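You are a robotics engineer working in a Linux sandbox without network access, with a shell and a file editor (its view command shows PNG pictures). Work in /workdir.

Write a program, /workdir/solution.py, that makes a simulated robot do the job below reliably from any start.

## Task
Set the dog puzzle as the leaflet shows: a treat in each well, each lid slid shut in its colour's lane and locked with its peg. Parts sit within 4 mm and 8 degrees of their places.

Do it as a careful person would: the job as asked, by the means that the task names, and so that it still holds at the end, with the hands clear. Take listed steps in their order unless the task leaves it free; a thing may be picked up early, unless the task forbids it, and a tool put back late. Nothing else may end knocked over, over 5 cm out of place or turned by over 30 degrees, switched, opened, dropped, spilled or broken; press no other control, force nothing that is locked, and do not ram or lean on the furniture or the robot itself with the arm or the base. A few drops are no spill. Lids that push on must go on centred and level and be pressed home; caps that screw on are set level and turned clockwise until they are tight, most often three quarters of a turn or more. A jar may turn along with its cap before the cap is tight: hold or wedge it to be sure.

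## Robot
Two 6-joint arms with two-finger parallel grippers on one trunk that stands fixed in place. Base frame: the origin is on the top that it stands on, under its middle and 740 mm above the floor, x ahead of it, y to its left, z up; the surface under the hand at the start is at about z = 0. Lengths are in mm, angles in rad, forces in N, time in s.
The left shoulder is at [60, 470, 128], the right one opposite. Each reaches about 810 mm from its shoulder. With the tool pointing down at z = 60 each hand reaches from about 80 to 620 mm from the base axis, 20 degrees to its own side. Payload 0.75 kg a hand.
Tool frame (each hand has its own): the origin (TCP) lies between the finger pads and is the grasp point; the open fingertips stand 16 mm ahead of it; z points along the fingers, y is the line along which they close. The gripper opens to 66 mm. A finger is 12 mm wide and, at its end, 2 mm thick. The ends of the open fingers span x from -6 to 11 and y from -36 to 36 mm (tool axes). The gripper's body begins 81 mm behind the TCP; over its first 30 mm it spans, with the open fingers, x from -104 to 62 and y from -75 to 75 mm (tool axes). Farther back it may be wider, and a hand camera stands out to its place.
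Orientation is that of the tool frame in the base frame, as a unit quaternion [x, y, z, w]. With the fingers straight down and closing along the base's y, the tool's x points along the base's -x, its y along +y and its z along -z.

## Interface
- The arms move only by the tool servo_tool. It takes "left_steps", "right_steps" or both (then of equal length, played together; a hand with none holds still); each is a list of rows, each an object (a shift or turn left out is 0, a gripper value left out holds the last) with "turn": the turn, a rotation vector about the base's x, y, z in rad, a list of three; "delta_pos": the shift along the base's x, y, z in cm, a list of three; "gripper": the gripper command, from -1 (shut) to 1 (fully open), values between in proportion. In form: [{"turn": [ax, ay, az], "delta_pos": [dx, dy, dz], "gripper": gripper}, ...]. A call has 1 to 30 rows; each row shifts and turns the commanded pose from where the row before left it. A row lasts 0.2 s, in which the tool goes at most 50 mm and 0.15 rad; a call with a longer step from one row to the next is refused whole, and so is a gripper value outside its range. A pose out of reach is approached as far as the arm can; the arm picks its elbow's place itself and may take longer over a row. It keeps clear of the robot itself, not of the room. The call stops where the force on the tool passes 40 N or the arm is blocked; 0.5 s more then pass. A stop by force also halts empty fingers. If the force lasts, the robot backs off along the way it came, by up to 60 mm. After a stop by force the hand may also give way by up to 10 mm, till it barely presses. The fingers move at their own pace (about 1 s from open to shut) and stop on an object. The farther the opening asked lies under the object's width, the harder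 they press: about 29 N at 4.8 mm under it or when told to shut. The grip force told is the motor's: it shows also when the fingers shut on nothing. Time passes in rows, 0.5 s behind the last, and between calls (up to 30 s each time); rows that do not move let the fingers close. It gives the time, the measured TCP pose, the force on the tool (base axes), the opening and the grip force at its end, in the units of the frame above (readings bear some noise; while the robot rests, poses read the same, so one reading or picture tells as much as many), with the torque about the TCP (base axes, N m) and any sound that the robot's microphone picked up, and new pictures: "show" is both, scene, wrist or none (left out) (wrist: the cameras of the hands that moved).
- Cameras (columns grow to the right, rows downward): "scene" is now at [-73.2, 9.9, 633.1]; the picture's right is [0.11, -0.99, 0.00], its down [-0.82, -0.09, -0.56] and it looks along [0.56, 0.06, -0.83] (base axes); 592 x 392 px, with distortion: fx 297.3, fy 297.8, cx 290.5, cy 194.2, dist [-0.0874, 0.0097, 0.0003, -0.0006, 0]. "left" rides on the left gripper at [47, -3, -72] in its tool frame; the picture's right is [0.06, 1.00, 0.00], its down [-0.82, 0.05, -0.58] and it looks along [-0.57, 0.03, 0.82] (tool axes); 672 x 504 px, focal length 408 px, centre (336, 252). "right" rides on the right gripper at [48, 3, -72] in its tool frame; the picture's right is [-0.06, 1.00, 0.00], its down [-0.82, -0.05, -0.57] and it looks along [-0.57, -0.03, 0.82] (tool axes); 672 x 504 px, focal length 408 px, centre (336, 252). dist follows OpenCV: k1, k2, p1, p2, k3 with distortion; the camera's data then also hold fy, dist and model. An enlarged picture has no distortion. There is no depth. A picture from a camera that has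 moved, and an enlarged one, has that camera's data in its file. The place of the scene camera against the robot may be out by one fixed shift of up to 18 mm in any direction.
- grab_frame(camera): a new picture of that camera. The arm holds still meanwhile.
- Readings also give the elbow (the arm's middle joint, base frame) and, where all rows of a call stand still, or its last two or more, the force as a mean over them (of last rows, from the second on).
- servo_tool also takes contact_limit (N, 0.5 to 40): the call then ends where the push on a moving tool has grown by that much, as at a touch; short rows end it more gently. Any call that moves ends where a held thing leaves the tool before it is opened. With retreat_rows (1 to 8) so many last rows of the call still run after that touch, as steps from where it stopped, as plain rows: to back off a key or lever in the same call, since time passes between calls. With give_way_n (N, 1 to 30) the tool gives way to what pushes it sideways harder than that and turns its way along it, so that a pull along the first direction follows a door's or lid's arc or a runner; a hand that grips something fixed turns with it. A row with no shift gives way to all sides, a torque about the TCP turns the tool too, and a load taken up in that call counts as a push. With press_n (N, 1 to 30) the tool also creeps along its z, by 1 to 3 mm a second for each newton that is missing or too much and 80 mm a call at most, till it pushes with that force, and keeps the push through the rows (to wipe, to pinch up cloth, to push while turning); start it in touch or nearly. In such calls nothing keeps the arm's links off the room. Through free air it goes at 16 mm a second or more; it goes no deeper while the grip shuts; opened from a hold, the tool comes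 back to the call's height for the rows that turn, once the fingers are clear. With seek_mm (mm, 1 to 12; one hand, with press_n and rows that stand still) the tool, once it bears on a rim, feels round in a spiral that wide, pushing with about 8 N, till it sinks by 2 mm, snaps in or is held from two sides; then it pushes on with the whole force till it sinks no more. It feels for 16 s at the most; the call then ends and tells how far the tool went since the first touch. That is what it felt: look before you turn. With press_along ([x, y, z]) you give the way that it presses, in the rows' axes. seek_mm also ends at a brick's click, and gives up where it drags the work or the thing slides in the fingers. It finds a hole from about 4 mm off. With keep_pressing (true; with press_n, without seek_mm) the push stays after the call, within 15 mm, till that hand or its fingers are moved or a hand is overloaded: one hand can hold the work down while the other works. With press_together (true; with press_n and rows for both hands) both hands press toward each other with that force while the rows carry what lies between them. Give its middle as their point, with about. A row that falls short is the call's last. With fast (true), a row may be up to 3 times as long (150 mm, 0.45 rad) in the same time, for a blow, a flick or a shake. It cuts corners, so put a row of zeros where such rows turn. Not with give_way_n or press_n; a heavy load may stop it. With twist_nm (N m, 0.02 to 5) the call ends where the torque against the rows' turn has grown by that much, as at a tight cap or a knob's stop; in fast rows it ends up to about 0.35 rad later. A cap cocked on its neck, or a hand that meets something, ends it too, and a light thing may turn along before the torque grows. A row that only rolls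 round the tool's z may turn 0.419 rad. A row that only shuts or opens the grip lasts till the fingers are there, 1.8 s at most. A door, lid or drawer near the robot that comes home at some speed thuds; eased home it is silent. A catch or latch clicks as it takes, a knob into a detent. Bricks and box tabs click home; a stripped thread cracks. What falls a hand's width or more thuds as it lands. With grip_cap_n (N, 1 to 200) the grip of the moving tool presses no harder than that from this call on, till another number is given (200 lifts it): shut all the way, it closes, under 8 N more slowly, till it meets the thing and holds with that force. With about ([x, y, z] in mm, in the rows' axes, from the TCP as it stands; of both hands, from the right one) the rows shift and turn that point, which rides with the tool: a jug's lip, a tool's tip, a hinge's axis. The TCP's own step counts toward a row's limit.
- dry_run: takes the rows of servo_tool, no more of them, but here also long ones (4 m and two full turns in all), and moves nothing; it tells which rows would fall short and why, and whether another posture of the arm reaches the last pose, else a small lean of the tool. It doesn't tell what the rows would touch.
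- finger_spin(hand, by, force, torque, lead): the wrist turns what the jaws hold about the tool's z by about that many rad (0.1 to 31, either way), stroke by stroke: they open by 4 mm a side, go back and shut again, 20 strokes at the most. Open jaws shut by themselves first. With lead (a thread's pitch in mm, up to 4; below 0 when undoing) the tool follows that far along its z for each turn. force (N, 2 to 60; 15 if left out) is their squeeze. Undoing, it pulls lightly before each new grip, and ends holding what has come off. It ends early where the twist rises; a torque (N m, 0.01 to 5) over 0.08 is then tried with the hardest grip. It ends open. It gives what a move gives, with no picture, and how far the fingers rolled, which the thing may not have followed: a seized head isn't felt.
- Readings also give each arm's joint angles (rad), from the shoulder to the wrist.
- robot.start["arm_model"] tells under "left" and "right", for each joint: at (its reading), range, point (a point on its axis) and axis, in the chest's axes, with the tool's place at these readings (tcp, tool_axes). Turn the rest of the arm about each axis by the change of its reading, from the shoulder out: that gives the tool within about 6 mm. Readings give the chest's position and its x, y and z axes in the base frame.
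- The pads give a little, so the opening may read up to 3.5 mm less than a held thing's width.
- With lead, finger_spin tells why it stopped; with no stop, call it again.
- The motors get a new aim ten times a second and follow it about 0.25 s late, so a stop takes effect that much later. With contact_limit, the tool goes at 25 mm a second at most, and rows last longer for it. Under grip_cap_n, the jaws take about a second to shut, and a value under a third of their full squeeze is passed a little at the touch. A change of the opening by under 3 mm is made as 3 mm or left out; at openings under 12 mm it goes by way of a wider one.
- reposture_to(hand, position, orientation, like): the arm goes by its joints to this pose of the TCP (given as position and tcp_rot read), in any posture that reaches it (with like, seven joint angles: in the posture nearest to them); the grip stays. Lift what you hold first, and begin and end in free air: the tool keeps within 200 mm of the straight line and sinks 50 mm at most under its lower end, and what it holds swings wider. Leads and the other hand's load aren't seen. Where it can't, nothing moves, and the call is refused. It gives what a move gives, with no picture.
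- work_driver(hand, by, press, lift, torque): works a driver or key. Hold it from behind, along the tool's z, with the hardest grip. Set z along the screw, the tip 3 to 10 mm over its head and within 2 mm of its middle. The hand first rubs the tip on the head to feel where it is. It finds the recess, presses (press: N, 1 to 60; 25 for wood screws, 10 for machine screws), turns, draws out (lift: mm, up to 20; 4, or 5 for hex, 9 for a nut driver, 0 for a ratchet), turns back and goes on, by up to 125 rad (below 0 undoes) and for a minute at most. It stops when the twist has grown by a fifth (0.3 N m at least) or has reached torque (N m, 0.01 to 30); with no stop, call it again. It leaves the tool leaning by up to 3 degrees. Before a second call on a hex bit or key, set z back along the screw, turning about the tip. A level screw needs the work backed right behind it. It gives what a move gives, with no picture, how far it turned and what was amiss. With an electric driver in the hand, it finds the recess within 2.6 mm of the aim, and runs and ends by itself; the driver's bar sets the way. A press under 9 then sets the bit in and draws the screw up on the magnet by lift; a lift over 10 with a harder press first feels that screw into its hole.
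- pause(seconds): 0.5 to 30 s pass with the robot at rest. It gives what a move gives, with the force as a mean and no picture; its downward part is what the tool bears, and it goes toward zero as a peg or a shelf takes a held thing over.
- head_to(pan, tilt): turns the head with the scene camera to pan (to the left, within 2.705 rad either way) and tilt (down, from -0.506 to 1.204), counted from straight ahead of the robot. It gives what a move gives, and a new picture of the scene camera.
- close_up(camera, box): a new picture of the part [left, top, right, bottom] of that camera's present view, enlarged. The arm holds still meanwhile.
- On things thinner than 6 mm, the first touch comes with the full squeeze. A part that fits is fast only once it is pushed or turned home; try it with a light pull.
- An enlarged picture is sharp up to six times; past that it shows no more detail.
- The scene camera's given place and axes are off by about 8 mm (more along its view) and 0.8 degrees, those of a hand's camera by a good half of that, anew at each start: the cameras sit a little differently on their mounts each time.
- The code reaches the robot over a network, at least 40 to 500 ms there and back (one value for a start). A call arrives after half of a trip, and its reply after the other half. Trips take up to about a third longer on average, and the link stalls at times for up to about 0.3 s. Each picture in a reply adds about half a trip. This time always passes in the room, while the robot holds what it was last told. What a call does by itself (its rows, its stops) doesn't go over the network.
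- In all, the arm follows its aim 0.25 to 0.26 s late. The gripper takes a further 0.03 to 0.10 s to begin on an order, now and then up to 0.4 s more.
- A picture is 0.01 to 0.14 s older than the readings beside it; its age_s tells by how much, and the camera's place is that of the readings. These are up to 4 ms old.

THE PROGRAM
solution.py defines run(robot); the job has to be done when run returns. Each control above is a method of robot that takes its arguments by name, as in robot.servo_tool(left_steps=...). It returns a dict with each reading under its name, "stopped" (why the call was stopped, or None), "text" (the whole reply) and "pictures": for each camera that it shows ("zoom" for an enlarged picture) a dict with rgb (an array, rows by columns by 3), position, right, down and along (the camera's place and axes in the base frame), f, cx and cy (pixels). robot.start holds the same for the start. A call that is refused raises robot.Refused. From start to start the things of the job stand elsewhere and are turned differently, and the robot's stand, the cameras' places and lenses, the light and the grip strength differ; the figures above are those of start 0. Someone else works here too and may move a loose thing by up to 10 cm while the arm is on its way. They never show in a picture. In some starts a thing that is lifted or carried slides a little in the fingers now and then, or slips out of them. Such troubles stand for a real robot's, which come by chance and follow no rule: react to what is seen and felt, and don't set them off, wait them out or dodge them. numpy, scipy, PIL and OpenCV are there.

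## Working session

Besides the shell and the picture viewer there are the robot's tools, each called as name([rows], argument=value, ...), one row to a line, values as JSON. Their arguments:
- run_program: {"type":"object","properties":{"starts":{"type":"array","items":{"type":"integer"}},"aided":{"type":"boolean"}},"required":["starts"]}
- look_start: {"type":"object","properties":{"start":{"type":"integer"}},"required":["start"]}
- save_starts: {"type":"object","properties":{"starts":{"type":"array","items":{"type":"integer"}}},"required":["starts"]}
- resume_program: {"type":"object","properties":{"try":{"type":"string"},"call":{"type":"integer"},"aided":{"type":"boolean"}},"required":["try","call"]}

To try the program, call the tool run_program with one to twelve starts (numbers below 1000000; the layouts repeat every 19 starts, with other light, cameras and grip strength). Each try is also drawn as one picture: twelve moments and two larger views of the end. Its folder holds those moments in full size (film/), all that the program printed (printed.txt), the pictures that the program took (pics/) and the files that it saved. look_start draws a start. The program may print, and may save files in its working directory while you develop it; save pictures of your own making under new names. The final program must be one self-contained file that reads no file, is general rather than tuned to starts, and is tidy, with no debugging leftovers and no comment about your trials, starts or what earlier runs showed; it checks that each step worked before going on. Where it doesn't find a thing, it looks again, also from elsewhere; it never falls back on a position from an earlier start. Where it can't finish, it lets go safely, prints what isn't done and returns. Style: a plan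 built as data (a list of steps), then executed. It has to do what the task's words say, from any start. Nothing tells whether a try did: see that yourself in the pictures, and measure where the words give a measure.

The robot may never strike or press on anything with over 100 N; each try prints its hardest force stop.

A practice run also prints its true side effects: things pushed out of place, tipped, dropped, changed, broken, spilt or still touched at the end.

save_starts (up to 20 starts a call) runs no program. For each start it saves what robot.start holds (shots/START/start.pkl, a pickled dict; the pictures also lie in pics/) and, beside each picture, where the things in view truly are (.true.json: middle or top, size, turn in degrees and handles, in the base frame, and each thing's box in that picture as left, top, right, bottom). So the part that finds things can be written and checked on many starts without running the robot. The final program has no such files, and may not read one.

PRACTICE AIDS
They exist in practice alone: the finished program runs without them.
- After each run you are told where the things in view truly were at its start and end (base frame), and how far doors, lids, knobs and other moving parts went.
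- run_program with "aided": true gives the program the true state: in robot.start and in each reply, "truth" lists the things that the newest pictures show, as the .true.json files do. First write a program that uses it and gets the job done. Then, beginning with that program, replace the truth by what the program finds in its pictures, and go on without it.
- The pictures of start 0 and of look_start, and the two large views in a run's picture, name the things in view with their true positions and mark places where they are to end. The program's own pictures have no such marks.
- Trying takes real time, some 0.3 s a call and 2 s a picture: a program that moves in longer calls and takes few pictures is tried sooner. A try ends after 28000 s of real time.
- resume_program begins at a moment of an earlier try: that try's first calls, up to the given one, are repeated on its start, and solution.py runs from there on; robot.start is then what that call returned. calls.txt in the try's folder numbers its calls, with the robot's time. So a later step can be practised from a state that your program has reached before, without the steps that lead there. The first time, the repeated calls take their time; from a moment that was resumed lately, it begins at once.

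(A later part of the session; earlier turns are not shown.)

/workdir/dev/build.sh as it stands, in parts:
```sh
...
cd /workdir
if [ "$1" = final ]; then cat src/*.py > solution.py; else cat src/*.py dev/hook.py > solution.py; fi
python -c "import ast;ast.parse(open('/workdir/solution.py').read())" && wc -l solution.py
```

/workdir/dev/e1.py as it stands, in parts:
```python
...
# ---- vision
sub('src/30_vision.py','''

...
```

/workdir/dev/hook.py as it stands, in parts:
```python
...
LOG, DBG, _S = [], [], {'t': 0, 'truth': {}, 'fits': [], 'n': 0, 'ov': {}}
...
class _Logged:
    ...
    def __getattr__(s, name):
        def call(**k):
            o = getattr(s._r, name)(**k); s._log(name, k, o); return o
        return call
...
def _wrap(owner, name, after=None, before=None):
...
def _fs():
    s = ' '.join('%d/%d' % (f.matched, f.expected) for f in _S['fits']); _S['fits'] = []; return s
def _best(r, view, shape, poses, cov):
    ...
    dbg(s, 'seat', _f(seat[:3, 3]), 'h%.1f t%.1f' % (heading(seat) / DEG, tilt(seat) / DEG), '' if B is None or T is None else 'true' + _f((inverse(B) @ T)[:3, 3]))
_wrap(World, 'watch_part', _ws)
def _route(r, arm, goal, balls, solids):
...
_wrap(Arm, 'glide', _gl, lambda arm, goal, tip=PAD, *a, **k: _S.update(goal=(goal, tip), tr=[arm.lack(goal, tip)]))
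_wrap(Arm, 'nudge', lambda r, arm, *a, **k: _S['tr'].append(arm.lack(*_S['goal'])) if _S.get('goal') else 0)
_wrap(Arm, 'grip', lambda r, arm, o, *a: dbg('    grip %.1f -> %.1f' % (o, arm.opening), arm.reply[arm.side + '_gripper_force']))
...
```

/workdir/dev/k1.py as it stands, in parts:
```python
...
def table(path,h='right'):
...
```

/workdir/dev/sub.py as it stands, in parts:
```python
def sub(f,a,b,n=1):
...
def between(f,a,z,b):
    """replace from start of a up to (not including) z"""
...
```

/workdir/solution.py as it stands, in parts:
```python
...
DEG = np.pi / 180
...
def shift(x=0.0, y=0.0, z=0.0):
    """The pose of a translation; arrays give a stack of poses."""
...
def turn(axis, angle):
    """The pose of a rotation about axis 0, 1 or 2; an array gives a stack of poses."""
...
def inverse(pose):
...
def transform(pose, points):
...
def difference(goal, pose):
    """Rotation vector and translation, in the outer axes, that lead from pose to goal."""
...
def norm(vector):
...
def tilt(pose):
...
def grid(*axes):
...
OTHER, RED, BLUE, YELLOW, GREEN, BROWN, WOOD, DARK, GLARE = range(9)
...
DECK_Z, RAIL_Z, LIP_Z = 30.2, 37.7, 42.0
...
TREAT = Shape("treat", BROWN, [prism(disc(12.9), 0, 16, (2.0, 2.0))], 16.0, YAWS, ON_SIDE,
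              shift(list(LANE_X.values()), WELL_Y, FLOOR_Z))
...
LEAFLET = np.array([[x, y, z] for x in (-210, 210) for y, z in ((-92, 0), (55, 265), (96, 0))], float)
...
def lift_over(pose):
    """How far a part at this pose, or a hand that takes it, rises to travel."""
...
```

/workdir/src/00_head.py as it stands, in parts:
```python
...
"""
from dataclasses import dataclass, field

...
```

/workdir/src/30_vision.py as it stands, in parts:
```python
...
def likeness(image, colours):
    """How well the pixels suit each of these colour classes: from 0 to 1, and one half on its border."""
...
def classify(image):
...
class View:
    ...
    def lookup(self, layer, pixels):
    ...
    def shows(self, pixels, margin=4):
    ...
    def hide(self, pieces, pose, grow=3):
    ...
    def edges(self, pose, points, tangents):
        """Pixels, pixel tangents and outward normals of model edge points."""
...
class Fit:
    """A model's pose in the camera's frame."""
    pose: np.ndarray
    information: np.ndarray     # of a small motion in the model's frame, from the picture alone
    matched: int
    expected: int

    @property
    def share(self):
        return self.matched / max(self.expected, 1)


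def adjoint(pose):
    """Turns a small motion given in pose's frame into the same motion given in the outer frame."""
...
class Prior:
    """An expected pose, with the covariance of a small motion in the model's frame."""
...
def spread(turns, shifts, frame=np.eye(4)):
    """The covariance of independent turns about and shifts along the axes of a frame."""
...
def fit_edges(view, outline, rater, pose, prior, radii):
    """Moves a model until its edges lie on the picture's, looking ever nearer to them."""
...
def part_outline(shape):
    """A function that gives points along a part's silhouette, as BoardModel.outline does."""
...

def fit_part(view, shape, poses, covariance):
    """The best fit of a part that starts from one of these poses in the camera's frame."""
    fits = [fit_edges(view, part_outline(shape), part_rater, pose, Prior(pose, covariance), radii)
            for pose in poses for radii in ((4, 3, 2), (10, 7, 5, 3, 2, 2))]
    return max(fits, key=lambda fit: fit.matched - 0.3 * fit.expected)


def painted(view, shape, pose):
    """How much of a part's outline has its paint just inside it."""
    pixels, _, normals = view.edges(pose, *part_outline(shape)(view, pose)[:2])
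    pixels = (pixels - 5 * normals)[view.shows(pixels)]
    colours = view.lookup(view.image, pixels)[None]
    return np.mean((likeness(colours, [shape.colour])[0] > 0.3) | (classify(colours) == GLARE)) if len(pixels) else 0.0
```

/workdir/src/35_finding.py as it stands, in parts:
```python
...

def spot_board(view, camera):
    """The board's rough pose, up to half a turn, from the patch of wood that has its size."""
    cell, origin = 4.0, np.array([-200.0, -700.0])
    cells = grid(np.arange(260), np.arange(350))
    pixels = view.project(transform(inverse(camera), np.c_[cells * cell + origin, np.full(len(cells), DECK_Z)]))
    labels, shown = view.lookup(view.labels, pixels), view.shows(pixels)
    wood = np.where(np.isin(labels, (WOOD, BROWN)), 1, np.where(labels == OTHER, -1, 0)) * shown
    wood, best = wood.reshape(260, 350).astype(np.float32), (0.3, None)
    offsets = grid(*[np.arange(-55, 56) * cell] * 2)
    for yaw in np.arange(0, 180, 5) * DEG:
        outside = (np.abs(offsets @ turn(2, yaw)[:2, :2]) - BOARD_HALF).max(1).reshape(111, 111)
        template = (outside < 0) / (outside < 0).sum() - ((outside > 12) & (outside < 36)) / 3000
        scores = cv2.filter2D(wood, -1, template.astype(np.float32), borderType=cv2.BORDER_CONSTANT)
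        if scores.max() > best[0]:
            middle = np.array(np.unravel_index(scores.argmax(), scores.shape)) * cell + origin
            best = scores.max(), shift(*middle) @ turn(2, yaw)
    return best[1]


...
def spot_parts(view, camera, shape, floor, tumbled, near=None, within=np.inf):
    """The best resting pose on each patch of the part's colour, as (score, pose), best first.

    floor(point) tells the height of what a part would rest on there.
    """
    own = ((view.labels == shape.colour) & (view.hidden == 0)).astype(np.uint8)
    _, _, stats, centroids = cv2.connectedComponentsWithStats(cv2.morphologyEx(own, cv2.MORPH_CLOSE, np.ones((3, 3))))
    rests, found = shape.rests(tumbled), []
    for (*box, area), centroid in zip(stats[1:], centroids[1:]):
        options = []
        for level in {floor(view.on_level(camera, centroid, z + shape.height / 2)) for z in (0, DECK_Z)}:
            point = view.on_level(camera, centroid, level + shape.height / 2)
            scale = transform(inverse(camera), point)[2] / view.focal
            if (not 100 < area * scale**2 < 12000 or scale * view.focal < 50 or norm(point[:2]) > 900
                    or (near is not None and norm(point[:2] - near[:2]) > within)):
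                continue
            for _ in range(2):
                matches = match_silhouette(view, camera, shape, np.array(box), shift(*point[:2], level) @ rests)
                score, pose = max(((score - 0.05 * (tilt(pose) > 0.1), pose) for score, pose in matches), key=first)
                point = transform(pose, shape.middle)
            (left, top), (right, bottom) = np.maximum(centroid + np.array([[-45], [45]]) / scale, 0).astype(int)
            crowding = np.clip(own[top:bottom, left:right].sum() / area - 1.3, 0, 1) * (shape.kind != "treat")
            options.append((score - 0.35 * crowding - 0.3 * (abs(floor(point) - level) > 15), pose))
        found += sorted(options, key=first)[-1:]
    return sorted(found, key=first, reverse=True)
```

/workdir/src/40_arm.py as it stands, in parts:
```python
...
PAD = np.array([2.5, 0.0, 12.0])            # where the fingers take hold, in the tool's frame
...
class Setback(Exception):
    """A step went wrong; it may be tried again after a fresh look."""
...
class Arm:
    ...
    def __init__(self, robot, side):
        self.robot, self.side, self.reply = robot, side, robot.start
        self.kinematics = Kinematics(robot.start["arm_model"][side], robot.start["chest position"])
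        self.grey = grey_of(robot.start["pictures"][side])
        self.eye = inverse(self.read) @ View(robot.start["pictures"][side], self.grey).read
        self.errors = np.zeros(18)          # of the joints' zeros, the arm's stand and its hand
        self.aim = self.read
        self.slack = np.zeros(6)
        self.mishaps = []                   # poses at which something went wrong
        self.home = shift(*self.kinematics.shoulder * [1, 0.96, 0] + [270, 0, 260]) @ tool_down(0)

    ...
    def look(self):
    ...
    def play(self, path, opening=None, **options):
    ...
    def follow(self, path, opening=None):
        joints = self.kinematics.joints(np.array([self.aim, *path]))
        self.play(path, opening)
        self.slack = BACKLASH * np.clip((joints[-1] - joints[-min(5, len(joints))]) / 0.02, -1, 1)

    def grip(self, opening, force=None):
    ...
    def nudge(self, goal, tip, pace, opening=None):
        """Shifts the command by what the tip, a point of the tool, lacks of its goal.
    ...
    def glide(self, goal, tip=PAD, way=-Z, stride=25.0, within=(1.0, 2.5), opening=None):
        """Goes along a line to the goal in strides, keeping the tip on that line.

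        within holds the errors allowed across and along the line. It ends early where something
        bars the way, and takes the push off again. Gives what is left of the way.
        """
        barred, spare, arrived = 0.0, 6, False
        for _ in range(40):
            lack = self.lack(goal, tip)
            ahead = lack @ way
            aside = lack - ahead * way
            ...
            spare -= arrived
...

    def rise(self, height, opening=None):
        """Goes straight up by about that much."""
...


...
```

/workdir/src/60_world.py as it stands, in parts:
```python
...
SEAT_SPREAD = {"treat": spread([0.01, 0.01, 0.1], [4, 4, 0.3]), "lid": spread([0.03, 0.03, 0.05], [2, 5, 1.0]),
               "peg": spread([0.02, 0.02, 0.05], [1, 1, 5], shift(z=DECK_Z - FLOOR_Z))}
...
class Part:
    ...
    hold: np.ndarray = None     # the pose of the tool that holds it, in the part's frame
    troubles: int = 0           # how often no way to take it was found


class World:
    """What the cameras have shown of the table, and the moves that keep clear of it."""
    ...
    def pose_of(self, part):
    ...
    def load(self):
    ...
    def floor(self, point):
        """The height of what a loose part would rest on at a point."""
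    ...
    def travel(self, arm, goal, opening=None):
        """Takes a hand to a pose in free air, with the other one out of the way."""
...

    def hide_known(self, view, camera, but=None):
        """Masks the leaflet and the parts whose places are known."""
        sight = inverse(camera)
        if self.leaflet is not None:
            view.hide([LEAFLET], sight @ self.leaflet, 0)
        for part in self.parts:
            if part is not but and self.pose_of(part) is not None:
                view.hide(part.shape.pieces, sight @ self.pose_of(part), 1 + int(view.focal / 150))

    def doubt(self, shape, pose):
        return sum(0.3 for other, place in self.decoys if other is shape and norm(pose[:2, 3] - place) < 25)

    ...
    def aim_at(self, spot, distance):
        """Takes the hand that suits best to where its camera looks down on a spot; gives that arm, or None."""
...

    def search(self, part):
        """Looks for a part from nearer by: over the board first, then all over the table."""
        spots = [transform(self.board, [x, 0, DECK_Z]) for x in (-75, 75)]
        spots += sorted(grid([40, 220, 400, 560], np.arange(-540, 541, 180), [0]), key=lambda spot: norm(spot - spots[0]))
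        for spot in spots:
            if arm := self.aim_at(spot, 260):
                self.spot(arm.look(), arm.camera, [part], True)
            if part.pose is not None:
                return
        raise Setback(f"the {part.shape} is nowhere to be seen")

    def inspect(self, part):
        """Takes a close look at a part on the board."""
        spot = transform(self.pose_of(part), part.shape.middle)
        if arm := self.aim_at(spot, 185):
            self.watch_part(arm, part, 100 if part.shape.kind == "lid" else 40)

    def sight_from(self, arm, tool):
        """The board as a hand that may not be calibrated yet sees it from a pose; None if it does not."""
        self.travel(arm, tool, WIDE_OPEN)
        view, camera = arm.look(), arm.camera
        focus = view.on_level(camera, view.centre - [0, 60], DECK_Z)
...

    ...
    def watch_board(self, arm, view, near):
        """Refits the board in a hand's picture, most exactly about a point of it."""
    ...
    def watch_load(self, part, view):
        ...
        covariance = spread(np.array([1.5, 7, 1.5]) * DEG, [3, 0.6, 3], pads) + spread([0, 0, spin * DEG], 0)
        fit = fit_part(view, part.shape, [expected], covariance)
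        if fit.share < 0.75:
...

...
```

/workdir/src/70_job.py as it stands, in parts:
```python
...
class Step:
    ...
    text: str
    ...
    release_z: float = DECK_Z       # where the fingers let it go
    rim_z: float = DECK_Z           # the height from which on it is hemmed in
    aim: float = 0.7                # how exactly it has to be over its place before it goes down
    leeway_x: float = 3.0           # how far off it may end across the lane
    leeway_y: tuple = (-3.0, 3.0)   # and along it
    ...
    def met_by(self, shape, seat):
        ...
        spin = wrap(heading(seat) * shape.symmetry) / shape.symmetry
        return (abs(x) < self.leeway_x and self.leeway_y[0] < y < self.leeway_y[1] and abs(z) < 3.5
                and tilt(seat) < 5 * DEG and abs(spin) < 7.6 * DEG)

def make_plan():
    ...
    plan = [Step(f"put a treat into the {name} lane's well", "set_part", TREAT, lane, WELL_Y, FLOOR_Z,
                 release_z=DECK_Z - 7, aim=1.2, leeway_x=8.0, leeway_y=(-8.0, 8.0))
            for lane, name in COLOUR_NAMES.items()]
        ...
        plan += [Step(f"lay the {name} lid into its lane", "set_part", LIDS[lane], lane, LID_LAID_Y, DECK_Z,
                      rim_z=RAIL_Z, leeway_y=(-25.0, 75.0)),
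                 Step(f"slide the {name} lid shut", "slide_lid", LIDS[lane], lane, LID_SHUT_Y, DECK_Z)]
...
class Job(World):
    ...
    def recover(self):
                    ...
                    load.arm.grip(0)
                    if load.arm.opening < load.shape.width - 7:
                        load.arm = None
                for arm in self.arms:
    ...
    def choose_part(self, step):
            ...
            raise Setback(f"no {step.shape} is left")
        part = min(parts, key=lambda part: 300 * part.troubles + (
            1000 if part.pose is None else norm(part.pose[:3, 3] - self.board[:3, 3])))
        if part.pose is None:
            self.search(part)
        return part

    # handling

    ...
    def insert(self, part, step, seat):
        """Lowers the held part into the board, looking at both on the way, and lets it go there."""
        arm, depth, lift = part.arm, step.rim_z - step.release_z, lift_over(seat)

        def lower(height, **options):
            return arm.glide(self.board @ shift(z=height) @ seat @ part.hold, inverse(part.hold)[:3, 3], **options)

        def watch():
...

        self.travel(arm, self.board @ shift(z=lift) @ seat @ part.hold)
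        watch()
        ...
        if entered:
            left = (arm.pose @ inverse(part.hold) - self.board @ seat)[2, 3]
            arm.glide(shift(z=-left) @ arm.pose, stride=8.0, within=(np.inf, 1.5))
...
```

```bash
cd /workdir/dev; cat > e2.py <<'E'
from sub import *
between('src/30_vision.py','def fit_part(view, shape',None,'''def painted(view, shape, pose):
    """How much of a part's outline has its paint just inside it."""
    pixels, _, normals = view.edges(pose, *part_outline(shape)(view, pose)[:2])
    colours = view.lookup(view.image, (pixels - 5 * normals)[view.shows(pixels)])[None]
    return np.mean((likeness(colours, [shape.colour])[0] > 0.3) | (classify(colours) == GLARE))


def fit_part(view, shape, poses, covariance):
    """The best fit of a part that starts from one of these poses in the camera's frame."""
    fits = [fit_edges(view, part_outline(shape), part_rater, pose, Prior(pose, covariance), radii)
            for pose in poses for radii in ((4, 3, 2), (10, 7, 5, 3, 2, 2))]
    for fit in fits:
        fit.matched = int(fit.matched * min(1.0, painted(view, shape, fit.pose) / 0.3)) if fit.matched > 12 else 0
    return max(fits, key=lambda fit: fit.matched - 0.3 * fit.expected)


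''')
sub('src/35_finding.py','''scale * view.focal < 50 or norm(point[:2]) > 900''','''scale * view.focal < 50 or not on_table(point)''')
sub('src/35_finding.py','''def spot_board(''','''def on_table(point):
    return -200 < point[0] < 740 and abs(point[1]) < 610


def spot_board(''')
# ---- arm
sub('src/40_arm.py','''        self.mishaps = [] ''','''        self.drag = np.zeros(3)             # the force that the joints' friction feigns in the present glide
        self.mishaps = [] ''')
sub('src/40_arm.py','''    @property
    def pose(self):''','''    @property
    def force(self):
        return np.array(self.reply[f"{self.side}_contact_force"])

    @property
    def pose(self):''')
sub('src/40_arm.py','''        self.play(path, opening)
        self.slack''','''        self.play(path, opening)
        self.drag = np.zeros(3)
        self.slack''')
between('src/40_arm.py','        within holds the errors','    def rise(','''        within holds the errors allowed across and along the line; with no limit across, it never turns back.
        It ends early where something bars the way, and takes the push off again. Gives what is left of the way.
        """
        barred, spare, arrived, onward = 0.0, 6, False, np.isinf(within[0])
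        for _ in range(40):
            lack = self.lack(goal, tip)
            ahead = lack @ way
            arrived = (ahead if onward else abs(ahead)) < within[1] + 1.5 * arrived
            spare -= arrived
            aligned = (norm(difference(goal, self.pose)[:3]) < 1.6 * DEG
                       and norm((lack - ahead * way) * [1, 1, 0.3]) < within[0])
            if arrived and opening is None and (onward or aligned or spare < 0):
                break
            advance = 0.0 if arrived else np.clip(ahead, -stride, min(stride, max(0.65 * ahead, 8.0)))
            self.nudge(shift(*(advance - ahead) * way) @ goal, tip, max(2.0, stride / 4), opening)
            opening = None
            gained, push, drag = ahead - self.lack(goal, tip) @ way, -self.force @ way, self.drag @ way
            if advance <= 0:
                barred = 0.0
            elif 1 < drag < push - 5 and gained < 0.8 * advance or barred + advance - gained > 13 > 0.4 * advance - gained > 0:
                self.play([shift(*-(barred + advance - gained) * way) @ self.aim])
                return ahead - gained
            elif gained > 0.5 * advance:
                barred, self.drag = 0.0, way * max(drag, push, 3.0)
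            else:
                barred += advance - gained
        return self.lack(goal, tip) @ way

''')
sub('src/40_arm.py','''            if advance <= 0:
                barred = 0.0
            elif 1 < drag < push - 5 and gained < 0.8 * advance or barred + advance - gained > 13 > 0.4 * advance - gained > 0:
                self.play([shift(*-(barred + advance - gained) * way) @ self.aim])
                return ahead - gained
            elif gained > 0.5 * advance:
                barred, self.drag = 0.0, way * max(drag, push, 3.0)
            else:
                barred += advance - gained
''','''            pressed = 1 < drag < push - 5 and gained < 0.8 * advance
            barred = barred + advance - gained if advance > 0 and (pressed or gained < 0.4 * advance) else 0.0
            if barred > 13.0 or (barred and pressed):
                self.play([shift(*-barred * way) @ self.aim])
                return ahead - gained
            if advance > 0 and not barred:
                self.drag = way * max(drag, push, 3.0)
''')
# ---- world
sub('src/60_world.py','''    troubles: int = 0           # how often no way to take it was found
''','''    troubles: int = 0           # how often no way to take it was found
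    searches: int = 0           # how often it was missed
    place: np.ndarray = None    # where it was last known to be
''')
between('src/60_world.py','    def hide_known(','    def doubt(','''    def hide_known(self, view, camera, but=None):
        """Masks the leaflet and the parts whose places are known, as far as they could hide or mimic another."""
        sight = inverse(camera)
        if self.leaflet is not None:
            view.hide([LEAFLET], sight @ self.leaflet, 0)
        for part in self.parts:
            sunk = part.shape is TREAT and part.seat is not None and but and but.shape is not TREAT
            if part is not but and self.pose_of(part) is not None and not sunk:
                view.hide(part.shape.pieces, sight @ self.pose_of(part), 1 + int(view.focal / 150))

''')
between('src/60_world.py','    def search(','    def sight_from(','''    def search(self, part):
        """Looks for a part from nearer by: over the board first, then all over the table."""
        spots = [transform(self.board, [x, 25, DECK_Z]) for x in (-75, 75)]
        middle = spots[0] if part.place is None else part.place
        spots.sort(key=lambda spot: norm(spot - middle))
        if part.searches < 2:
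            spots += sorted(grid([40, 220, 400, 560], np.arange(-450, 451, 180), [0]), key=lambda spot: norm(spot - middle))
        part.searches += 1
        for spot in spots:
            arm = self.aim_at(spot, 200 if spot[2] else 270)
            if arm and self.locate(arm, part, shift(*spot), 130 if spot[2] else 220):
                return
        raise Setback(f"the {part.shape} is nowhere to be seen")

    def inspect(self, part):
        """Takes a close look at a part on the board."""
        spot = transform(self.pose_of(part), part.shape.middle)
        if arm := self.aim_at(spot, 185):
            self.watch_part(arm, part, 100 if part.shape.kind == "lid" else 40)

''')
between('src/60_world.py','        fit = fit_part(view, part.shape, [expected], covariance)',None,'''        fits = [fit_part(view, part.shape, [expected], covariance)]
        if fits[0].share < 0.8:
            slides = [pads @ shift(x, 0, z) @ turn(1, swing * DEG) @ inverse(pads)
                      for x, z, swing in grid([-4, 0, 4], [-3, 1, 6], [-15, 0, 15])]
            fits += [fit_part(view, part.shape, [expected @ slide], covariance) for slide in slides]

        def merit(fit):
            """Only a pose that leaves the part between the fingers counts, and a new one has to be clearly better."""
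            pad = transform(inverse(part.arm.eye @ fit.pose), PAD)
            held = (np.abs(pad - part.shape.middle) < part.shape.pieces[-1].max(0) - part.shape.middle + 2).all()
            return held * (fit.share + 0.1 * (fit is fits[0]))

        fit = max(fits, key=merit)
        if merit(fit) > 0.55:
            part.hold = inverse(part.arm.eye @ fit.pose)

    def locate(self, arm, part, guess, within):
        """Looks for a part that is not held, that far around a pose; tells whether it is there."""
        view, camera, shape = arm.look(), arm.camera, part.shape
        near = transform(guess, shape.middle)
        on_board, fits = self.floor(near) > 0, []
        if on_board:
            self.watch_board(arm, view, transform(inverse(self.board), near))
        self.hide_known(view, camera, but=part)
        seats = shape.seats[norm((self.board @ shape.seats)[:, :2, 3] - near[:2]) < within]
        if on_board and len(seats):
            fits.append(fit_part(view, shape, view.board @ seats, SEAT_SPREAD[shape.kind]))
        if not (fits and fits[0].share > 0.7):
            spotted = spot_parts(view, camera, shape, self.floor, True, near, within)[:2]
            for pose in [guess] + [pose for score, pose in spotted if score > 0.3]:
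                middle = transform(pose, shape.middle)
                turns, shifts = ([0.15, 0.15, 0.2], [10, 10, 5]) if self.floor(middle) else ([0.005, 0.005, 0.2], [10, 10, 3])
                fits.append(fit_part(view, shape, [inverse(camera) @ pose], spread(turns, shifts, inverse(pose) @ shift(*middle))))
        fit = max(fits, key=lambda fit: fit.matched / (fit.expected + 5))
        part.pose, part.seat = camera @ fit.pose if fit.share > 0.58 else None, None
        return part.pose is not None

    def watch_part(self, arm, part, within):
        """Refits a part near its last pose."""
        last = self.pose_of(part)
        part.place = last[:3, 3]
        if not self.locate(arm, part, last, within):
            self.decoys.append((part.shape, last[:2, 3]))
            raise Setback(f"the {part.shape} is not where it was")


''')
# ---- job
sub('src/70_job.py','''    rim_z: float = DECK_Z           # the height from which on it is hemmed in
    aim: float = 0.7                # how exactly it has to be over its place before it goes down
''','''    aim_z: float = DECK_Z + 4.5     # where it is brought exactly over its place
    aim: float = 0.8                # and how exactly
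''')
sub('src/70_job.py','''and abs(z) < 3.5
                and tilt(seat) < 5 * DEG''','''and -6 < z < 3.5
                and tilt(seat) < 6 * DEG''')
sub('src/70_job.py','release_z=DECK_Z - 7, aim=1.2,','release_z=DECK_Z - 7, aim_z=DECK_Z - 7, aim=1.0,')
sub('src/70_job.py','rim_z=RAIL_Z,','aim_z=RAIL_Z + 4,')
sub('src/70_job.py','''        arm, depth, lift = part.arm, step.rim_z - step.release_z, lift_over(seat)

        def lower(height, **options):
            return arm.glide(self.board @ shift(z=height) @ seat @ part.hold, inverse(part.hold)[:3, 3], **options)
''','''        arm, high = part.arm, step.release_z + lift_over(seat)

        def tool_at(height):
            return self.board @ shift(z=height - step.release_z) @ seat @ part.hold

        def lower(height, **options):
            return arm.glide(tool_at(height), inverse(part.hold)[:3, 3], **options)
''')
between('src/70_job.py','        self.travel(arm, self.board @ shift(z=lift) @ seat @ part.hold)','            left = (arm.pose','''        self.travel(arm, tool_at(high))
        watch()
        lower(high - 5, within=(6.0, 12.0))
        lower(LIP_Z + 6, within=(1.5, 3.0))
        watch()
        lower(step.aim_z, stride=8.0, within=(step.aim, 2.0))
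        entered = max(step.aim_z - 14.5, step.release_z)
        if lower(entered, stride=4.0, within=(np.inf, 1.5)) > 4.5:
            raise Setback(f"the {part.shape} does not go in")
        if entered > step.release_z:
''')
between('src/70_job.py','        part = min(parts, key=lambda part: 300','    # handling','''        part = min(parts, key=lambda part: 300 * part.troubles + (
            2000 * part.searches if part.pose is None else norm(part.pose[:3, 3] - self.board[:3, 3])))
        if part.pose is None:
            self.search(part)
        return part

''')
sub('src/70_job.py','''                    if load.arm.opening < load.shape.width - 7:
                        load.arm = None''','''                    if load.arm.opening < load.shape.width - 7:
                        load.arm, load.place = None, load.arm.pose[:3, 3]''')
sub('src/00_head.py','from dataclasses import dataclass, field','from dataclasses import dataclass')
# ---- hook
sub('dev/hook.py','''            o = getattr(s._r, name)(**k)''','''            if _S['t'] > 2300: raise RuntimeError('dev time cap')
            o = getattr(s._r, name)(**k)''')
sub('dev/hook.py',"_wrap(World, 'watch_part', _ws)","_wrap(World, 'locate', _ws)")
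sub('dev/hook.py','''_wrap(Arm, 'nudge', lambda r, arm, *a, **k: _S['tr'].append(arm.lack(*_S['goal'])) if _S.get('goal') else 0)''','''_wrap(Arm, 'nudge', lambda r, arm, *a, **k: _S['tr'].append(np.r_[arm.lack(*_S['goal']), arm.force[2]]) if _S.get('goal') else 0)''')
sub('dev/hook.py',"s = ' '.join('%d/%d' % (f.matched, f.expected) for f in _S['fits'])","F = _S['fits']; F = F if len(F) < 5 else [F[0], max(F, key=lambda f: f.share)]; s = ' '.join('%d/%d' % (f.matched, f.expected) for f in F)")
E
python e2.py && cd .. && dev/build.sh && sed -n '/def glide/,/def rise/p' src/40_arm.py; python -m pyflakes solution.py 2>&1 | head
```

```text
1935 solution.py
    def glide(self, goal, tip=PAD, way=-Z, stride=25.0, within=(1.0, 2.5), opening=None):
        """Goes along a line to the goal in strides, keeping the tip on that line.

        within holds the errors allowed across and along the line; with no limit across, it never turns back.
        It ends early where something bars the way, and takes the push off again. Gives what is left of the way.
        """
        barred, spare, arrived, onward = 0.0, 6, False, np.isinf(within[0])
        for _ in range(40):
            lack = self.lack(goal, tip)
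            ahead = lack @ way
            arrived = (ahead if onward else abs(ahead)) < within[1] + 1.5 * arrived
            spare -= arrived
            aligned = (norm(difference(goal, self.pose)[:3]) < 1.6 * DEG
                       and norm((lack - ahead * way) * [1, 1, 0.3]) < within[0])
            if arrived and opening is None and (onward or aligned or spare < 0):
                break
            advance = 0.0 if arrived else np.clip(ahead, -stride, min(stride, max(0.65 * ahead, 8.0)))
            self.nudge(shift(*(advance - ahead) * way) @ goal, tip, max(2.0, stride / 4), opening)
            opening = None
            gained, push, drag = ahead - self.lack(goal, tip) @ way, -self.force @ way, self.drag @ way
            pressed = 1 < drag < push - 5 and gained < 0.8 * advance
            barred = barred + advance - gained if advance > 0 and (pressed or gained < 0.4 * advance) else 0.0
            if barred > 13.0 or (barred and pressed):
                self.play([shift(*-barred * way) @ self.aim])
                return ahead - gained
            if advance > 0 and not barred:
                self.drag = way * max(drag, push, 3.0)
        return self.lack(goal, tip) @ way

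    def rise(self, height, opening=None):
python3.13: No module named pyflakes
```

run_program(starts=[0,13], aided=true)

```text
start 0: the program ran to its end; ended at 1352 s after 1051 calls; force stops 0; side effects: none; picture: runs/012_start0/film.png
truly, at the start (base frame, mm): dog puzzle board middle [366.0, -55.0, 21.0], turned -100.0 degrees; dog treat middle [376.0, -308.0, 12.0], turned -124.0 degrees; red sliding lid middle [547.0, 329.0, 16.0], turned 119.0 degrees; round peg middle [95.0, -77.0, 26.0], turned -64.0 degrees; dog treat middle [343.0, -358.0, 12.0], turned -124.0 degrees; blue sliding lid middle [135.0, 270.0, 16.0], turned -102.0 degrees; square peg middle [296.0, 231.0, 26.0], turned -22.0 degrees; dog treat middle [426.0, -341.0, 12.0], turned -124.0 degrees; yellow sliding lid middle [178.0, -65.0, 16.0], turned -33.0 degrees; six-sided peg middle [135.0, -152.0, 26.0], turned 75.0 degrees; dog treat middle [392.0, -391.0, 12.0], turned -124.0 degrees; green sliding lid middle [194.0, 104.0, 16.0], turned 29.0 degrees; oval peg middle [386.0, 209.0, 26.0], turned -101.0 degrees; treat dish middle [384.0, -349.0, 4.0], turned -124.0 degrees; leaflet middle [646.0, 12.0, 133.0], turned -97.0 degrees
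truly, at the end (base frame, mm): dog puzzle board middle [366.0, -55.0, 21.0], turned -100.0 degrees; red sliding lid middle [435.0, 49.0, 46.0], turned 80.0 degrees; round peg middle [385.0, 56.0, 36.0], turned -27.0 degrees; blue sliding lid middle [422.0, -27.0, 46.0], turned -100.0 degrees; square peg middle [372.0, -17.0, 36.0], turned 170.0 degrees; yellow sliding lid middle [410.0, -100.0, 46.0], turned -100.0 degrees; six-sided peg middle [359.0, -91.0, 36.0], turned -100.0 degrees; green sliding lid middle [397.0, -174.0, 46.0], turned 81.0 degrees; oval peg middle [347.0, -166.0, 36.0], turned 81.0 degrees; treat dish middle [384.0, -349.0, 4.0], turned -124.0 degrees
While trying to put a treat into the yellow lane's well: no hand can take the dog treat where it lies.
While trying to put a treat into the green lane's well: the dog treat is not where it was.
While trying to put a treat into the green lane's well: the dog treat does not sit right.
While trying to lock the blue lid with its peg: the blue peg does not go in.
While trying to lock the green lid with its peg: no hand can take the green peg where it lies.
While trying to lock the green lid with its peg: the green peg does not go in.
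The puzzle is set.

start 13: the program ran to its end; ended at 1045 s after 673 calls; force stops 0; side effects: none; picture: runs/012_start13/film.png
truly, at the start (base frame, mm): dog puzzle board middle [320.0, -99.0, 21.0], turned 8.0 degrees; dog treat middle [385.0, -311.0, 12.0], turned -92.0 degrees; red sliding lid middle [240.0, 117.0, 16.0], turned -47.0 degrees; round peg middle [289.0, -359.0, 26.0], turned -25.0 degrees; dog treat middle [383.0, -371.0, 12.0], turned -92.0 degrees; blue sliding lid middle [399.0, 163.0, 16.0], turned -29.0 degrees; square peg middle [80.0, 26.0, 26.0], turned -20.0 degrees; dog treat middle [445.0, -313.0, 12.0], turned -92.0 degrees; yellow sliding lid middle [293.0, 395.0, 16.0], turned -86.0 degrees; six-sided peg middle [520.0, -275.0, 26.0], turned -178.0 degrees; dog treat middle [443.0, -373.0, 12.0], turned -92.0 degrees; green sliding lid middle [149.0, 315.0, 16.0], turned 64.0 degrees; oval peg middle [406.0, 81.0, 26.0], turned -127.0 degrees; treat dish middle [414.0, -342.0, 4.0], turned -92.0 degrees; leaflet middle [653.0, -127.0, 133.0], turned -92.0 degrees
truly, at the end (base frame, mm): dog puzzle board middle [320.0, -99.0, 21.0], turned 8.0 degrees; red sliding lid middle [201.0, -66.0, 46.0], turned -172.0 degrees; round peg middle [209.0, -117.0, 36.0], turned 11.0 degrees; blue sliding lid middle [276.0, -55.0, 46.0], turned 8.0 degrees; square peg middle [283.0, -106.0, 36.0], turned 98.0 degrees; yellow sliding lid middle [350.0, -44.0, 46.0], turned 8.0 degrees; six-sided peg middle [358.0, -95.0, 36.0], turned 128.0 degrees; green sliding lid middle [425.0, -34.0, 46.0], turned -172.0 degrees; oval peg middle [431.0, -85.0, 36.0], turned 8.0 degrees; treat dish middle [414.0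, -342.0, 4.0], turned -92.0 degrees
While trying to lay the green lid into its lane: the green lid is not where it was.
While trying to lock the green lid with its peg: no hand can take the green peg where it lies.
While trying to lock the green lid with its peg: the green peg does not go in.
The puzzle is set.
```

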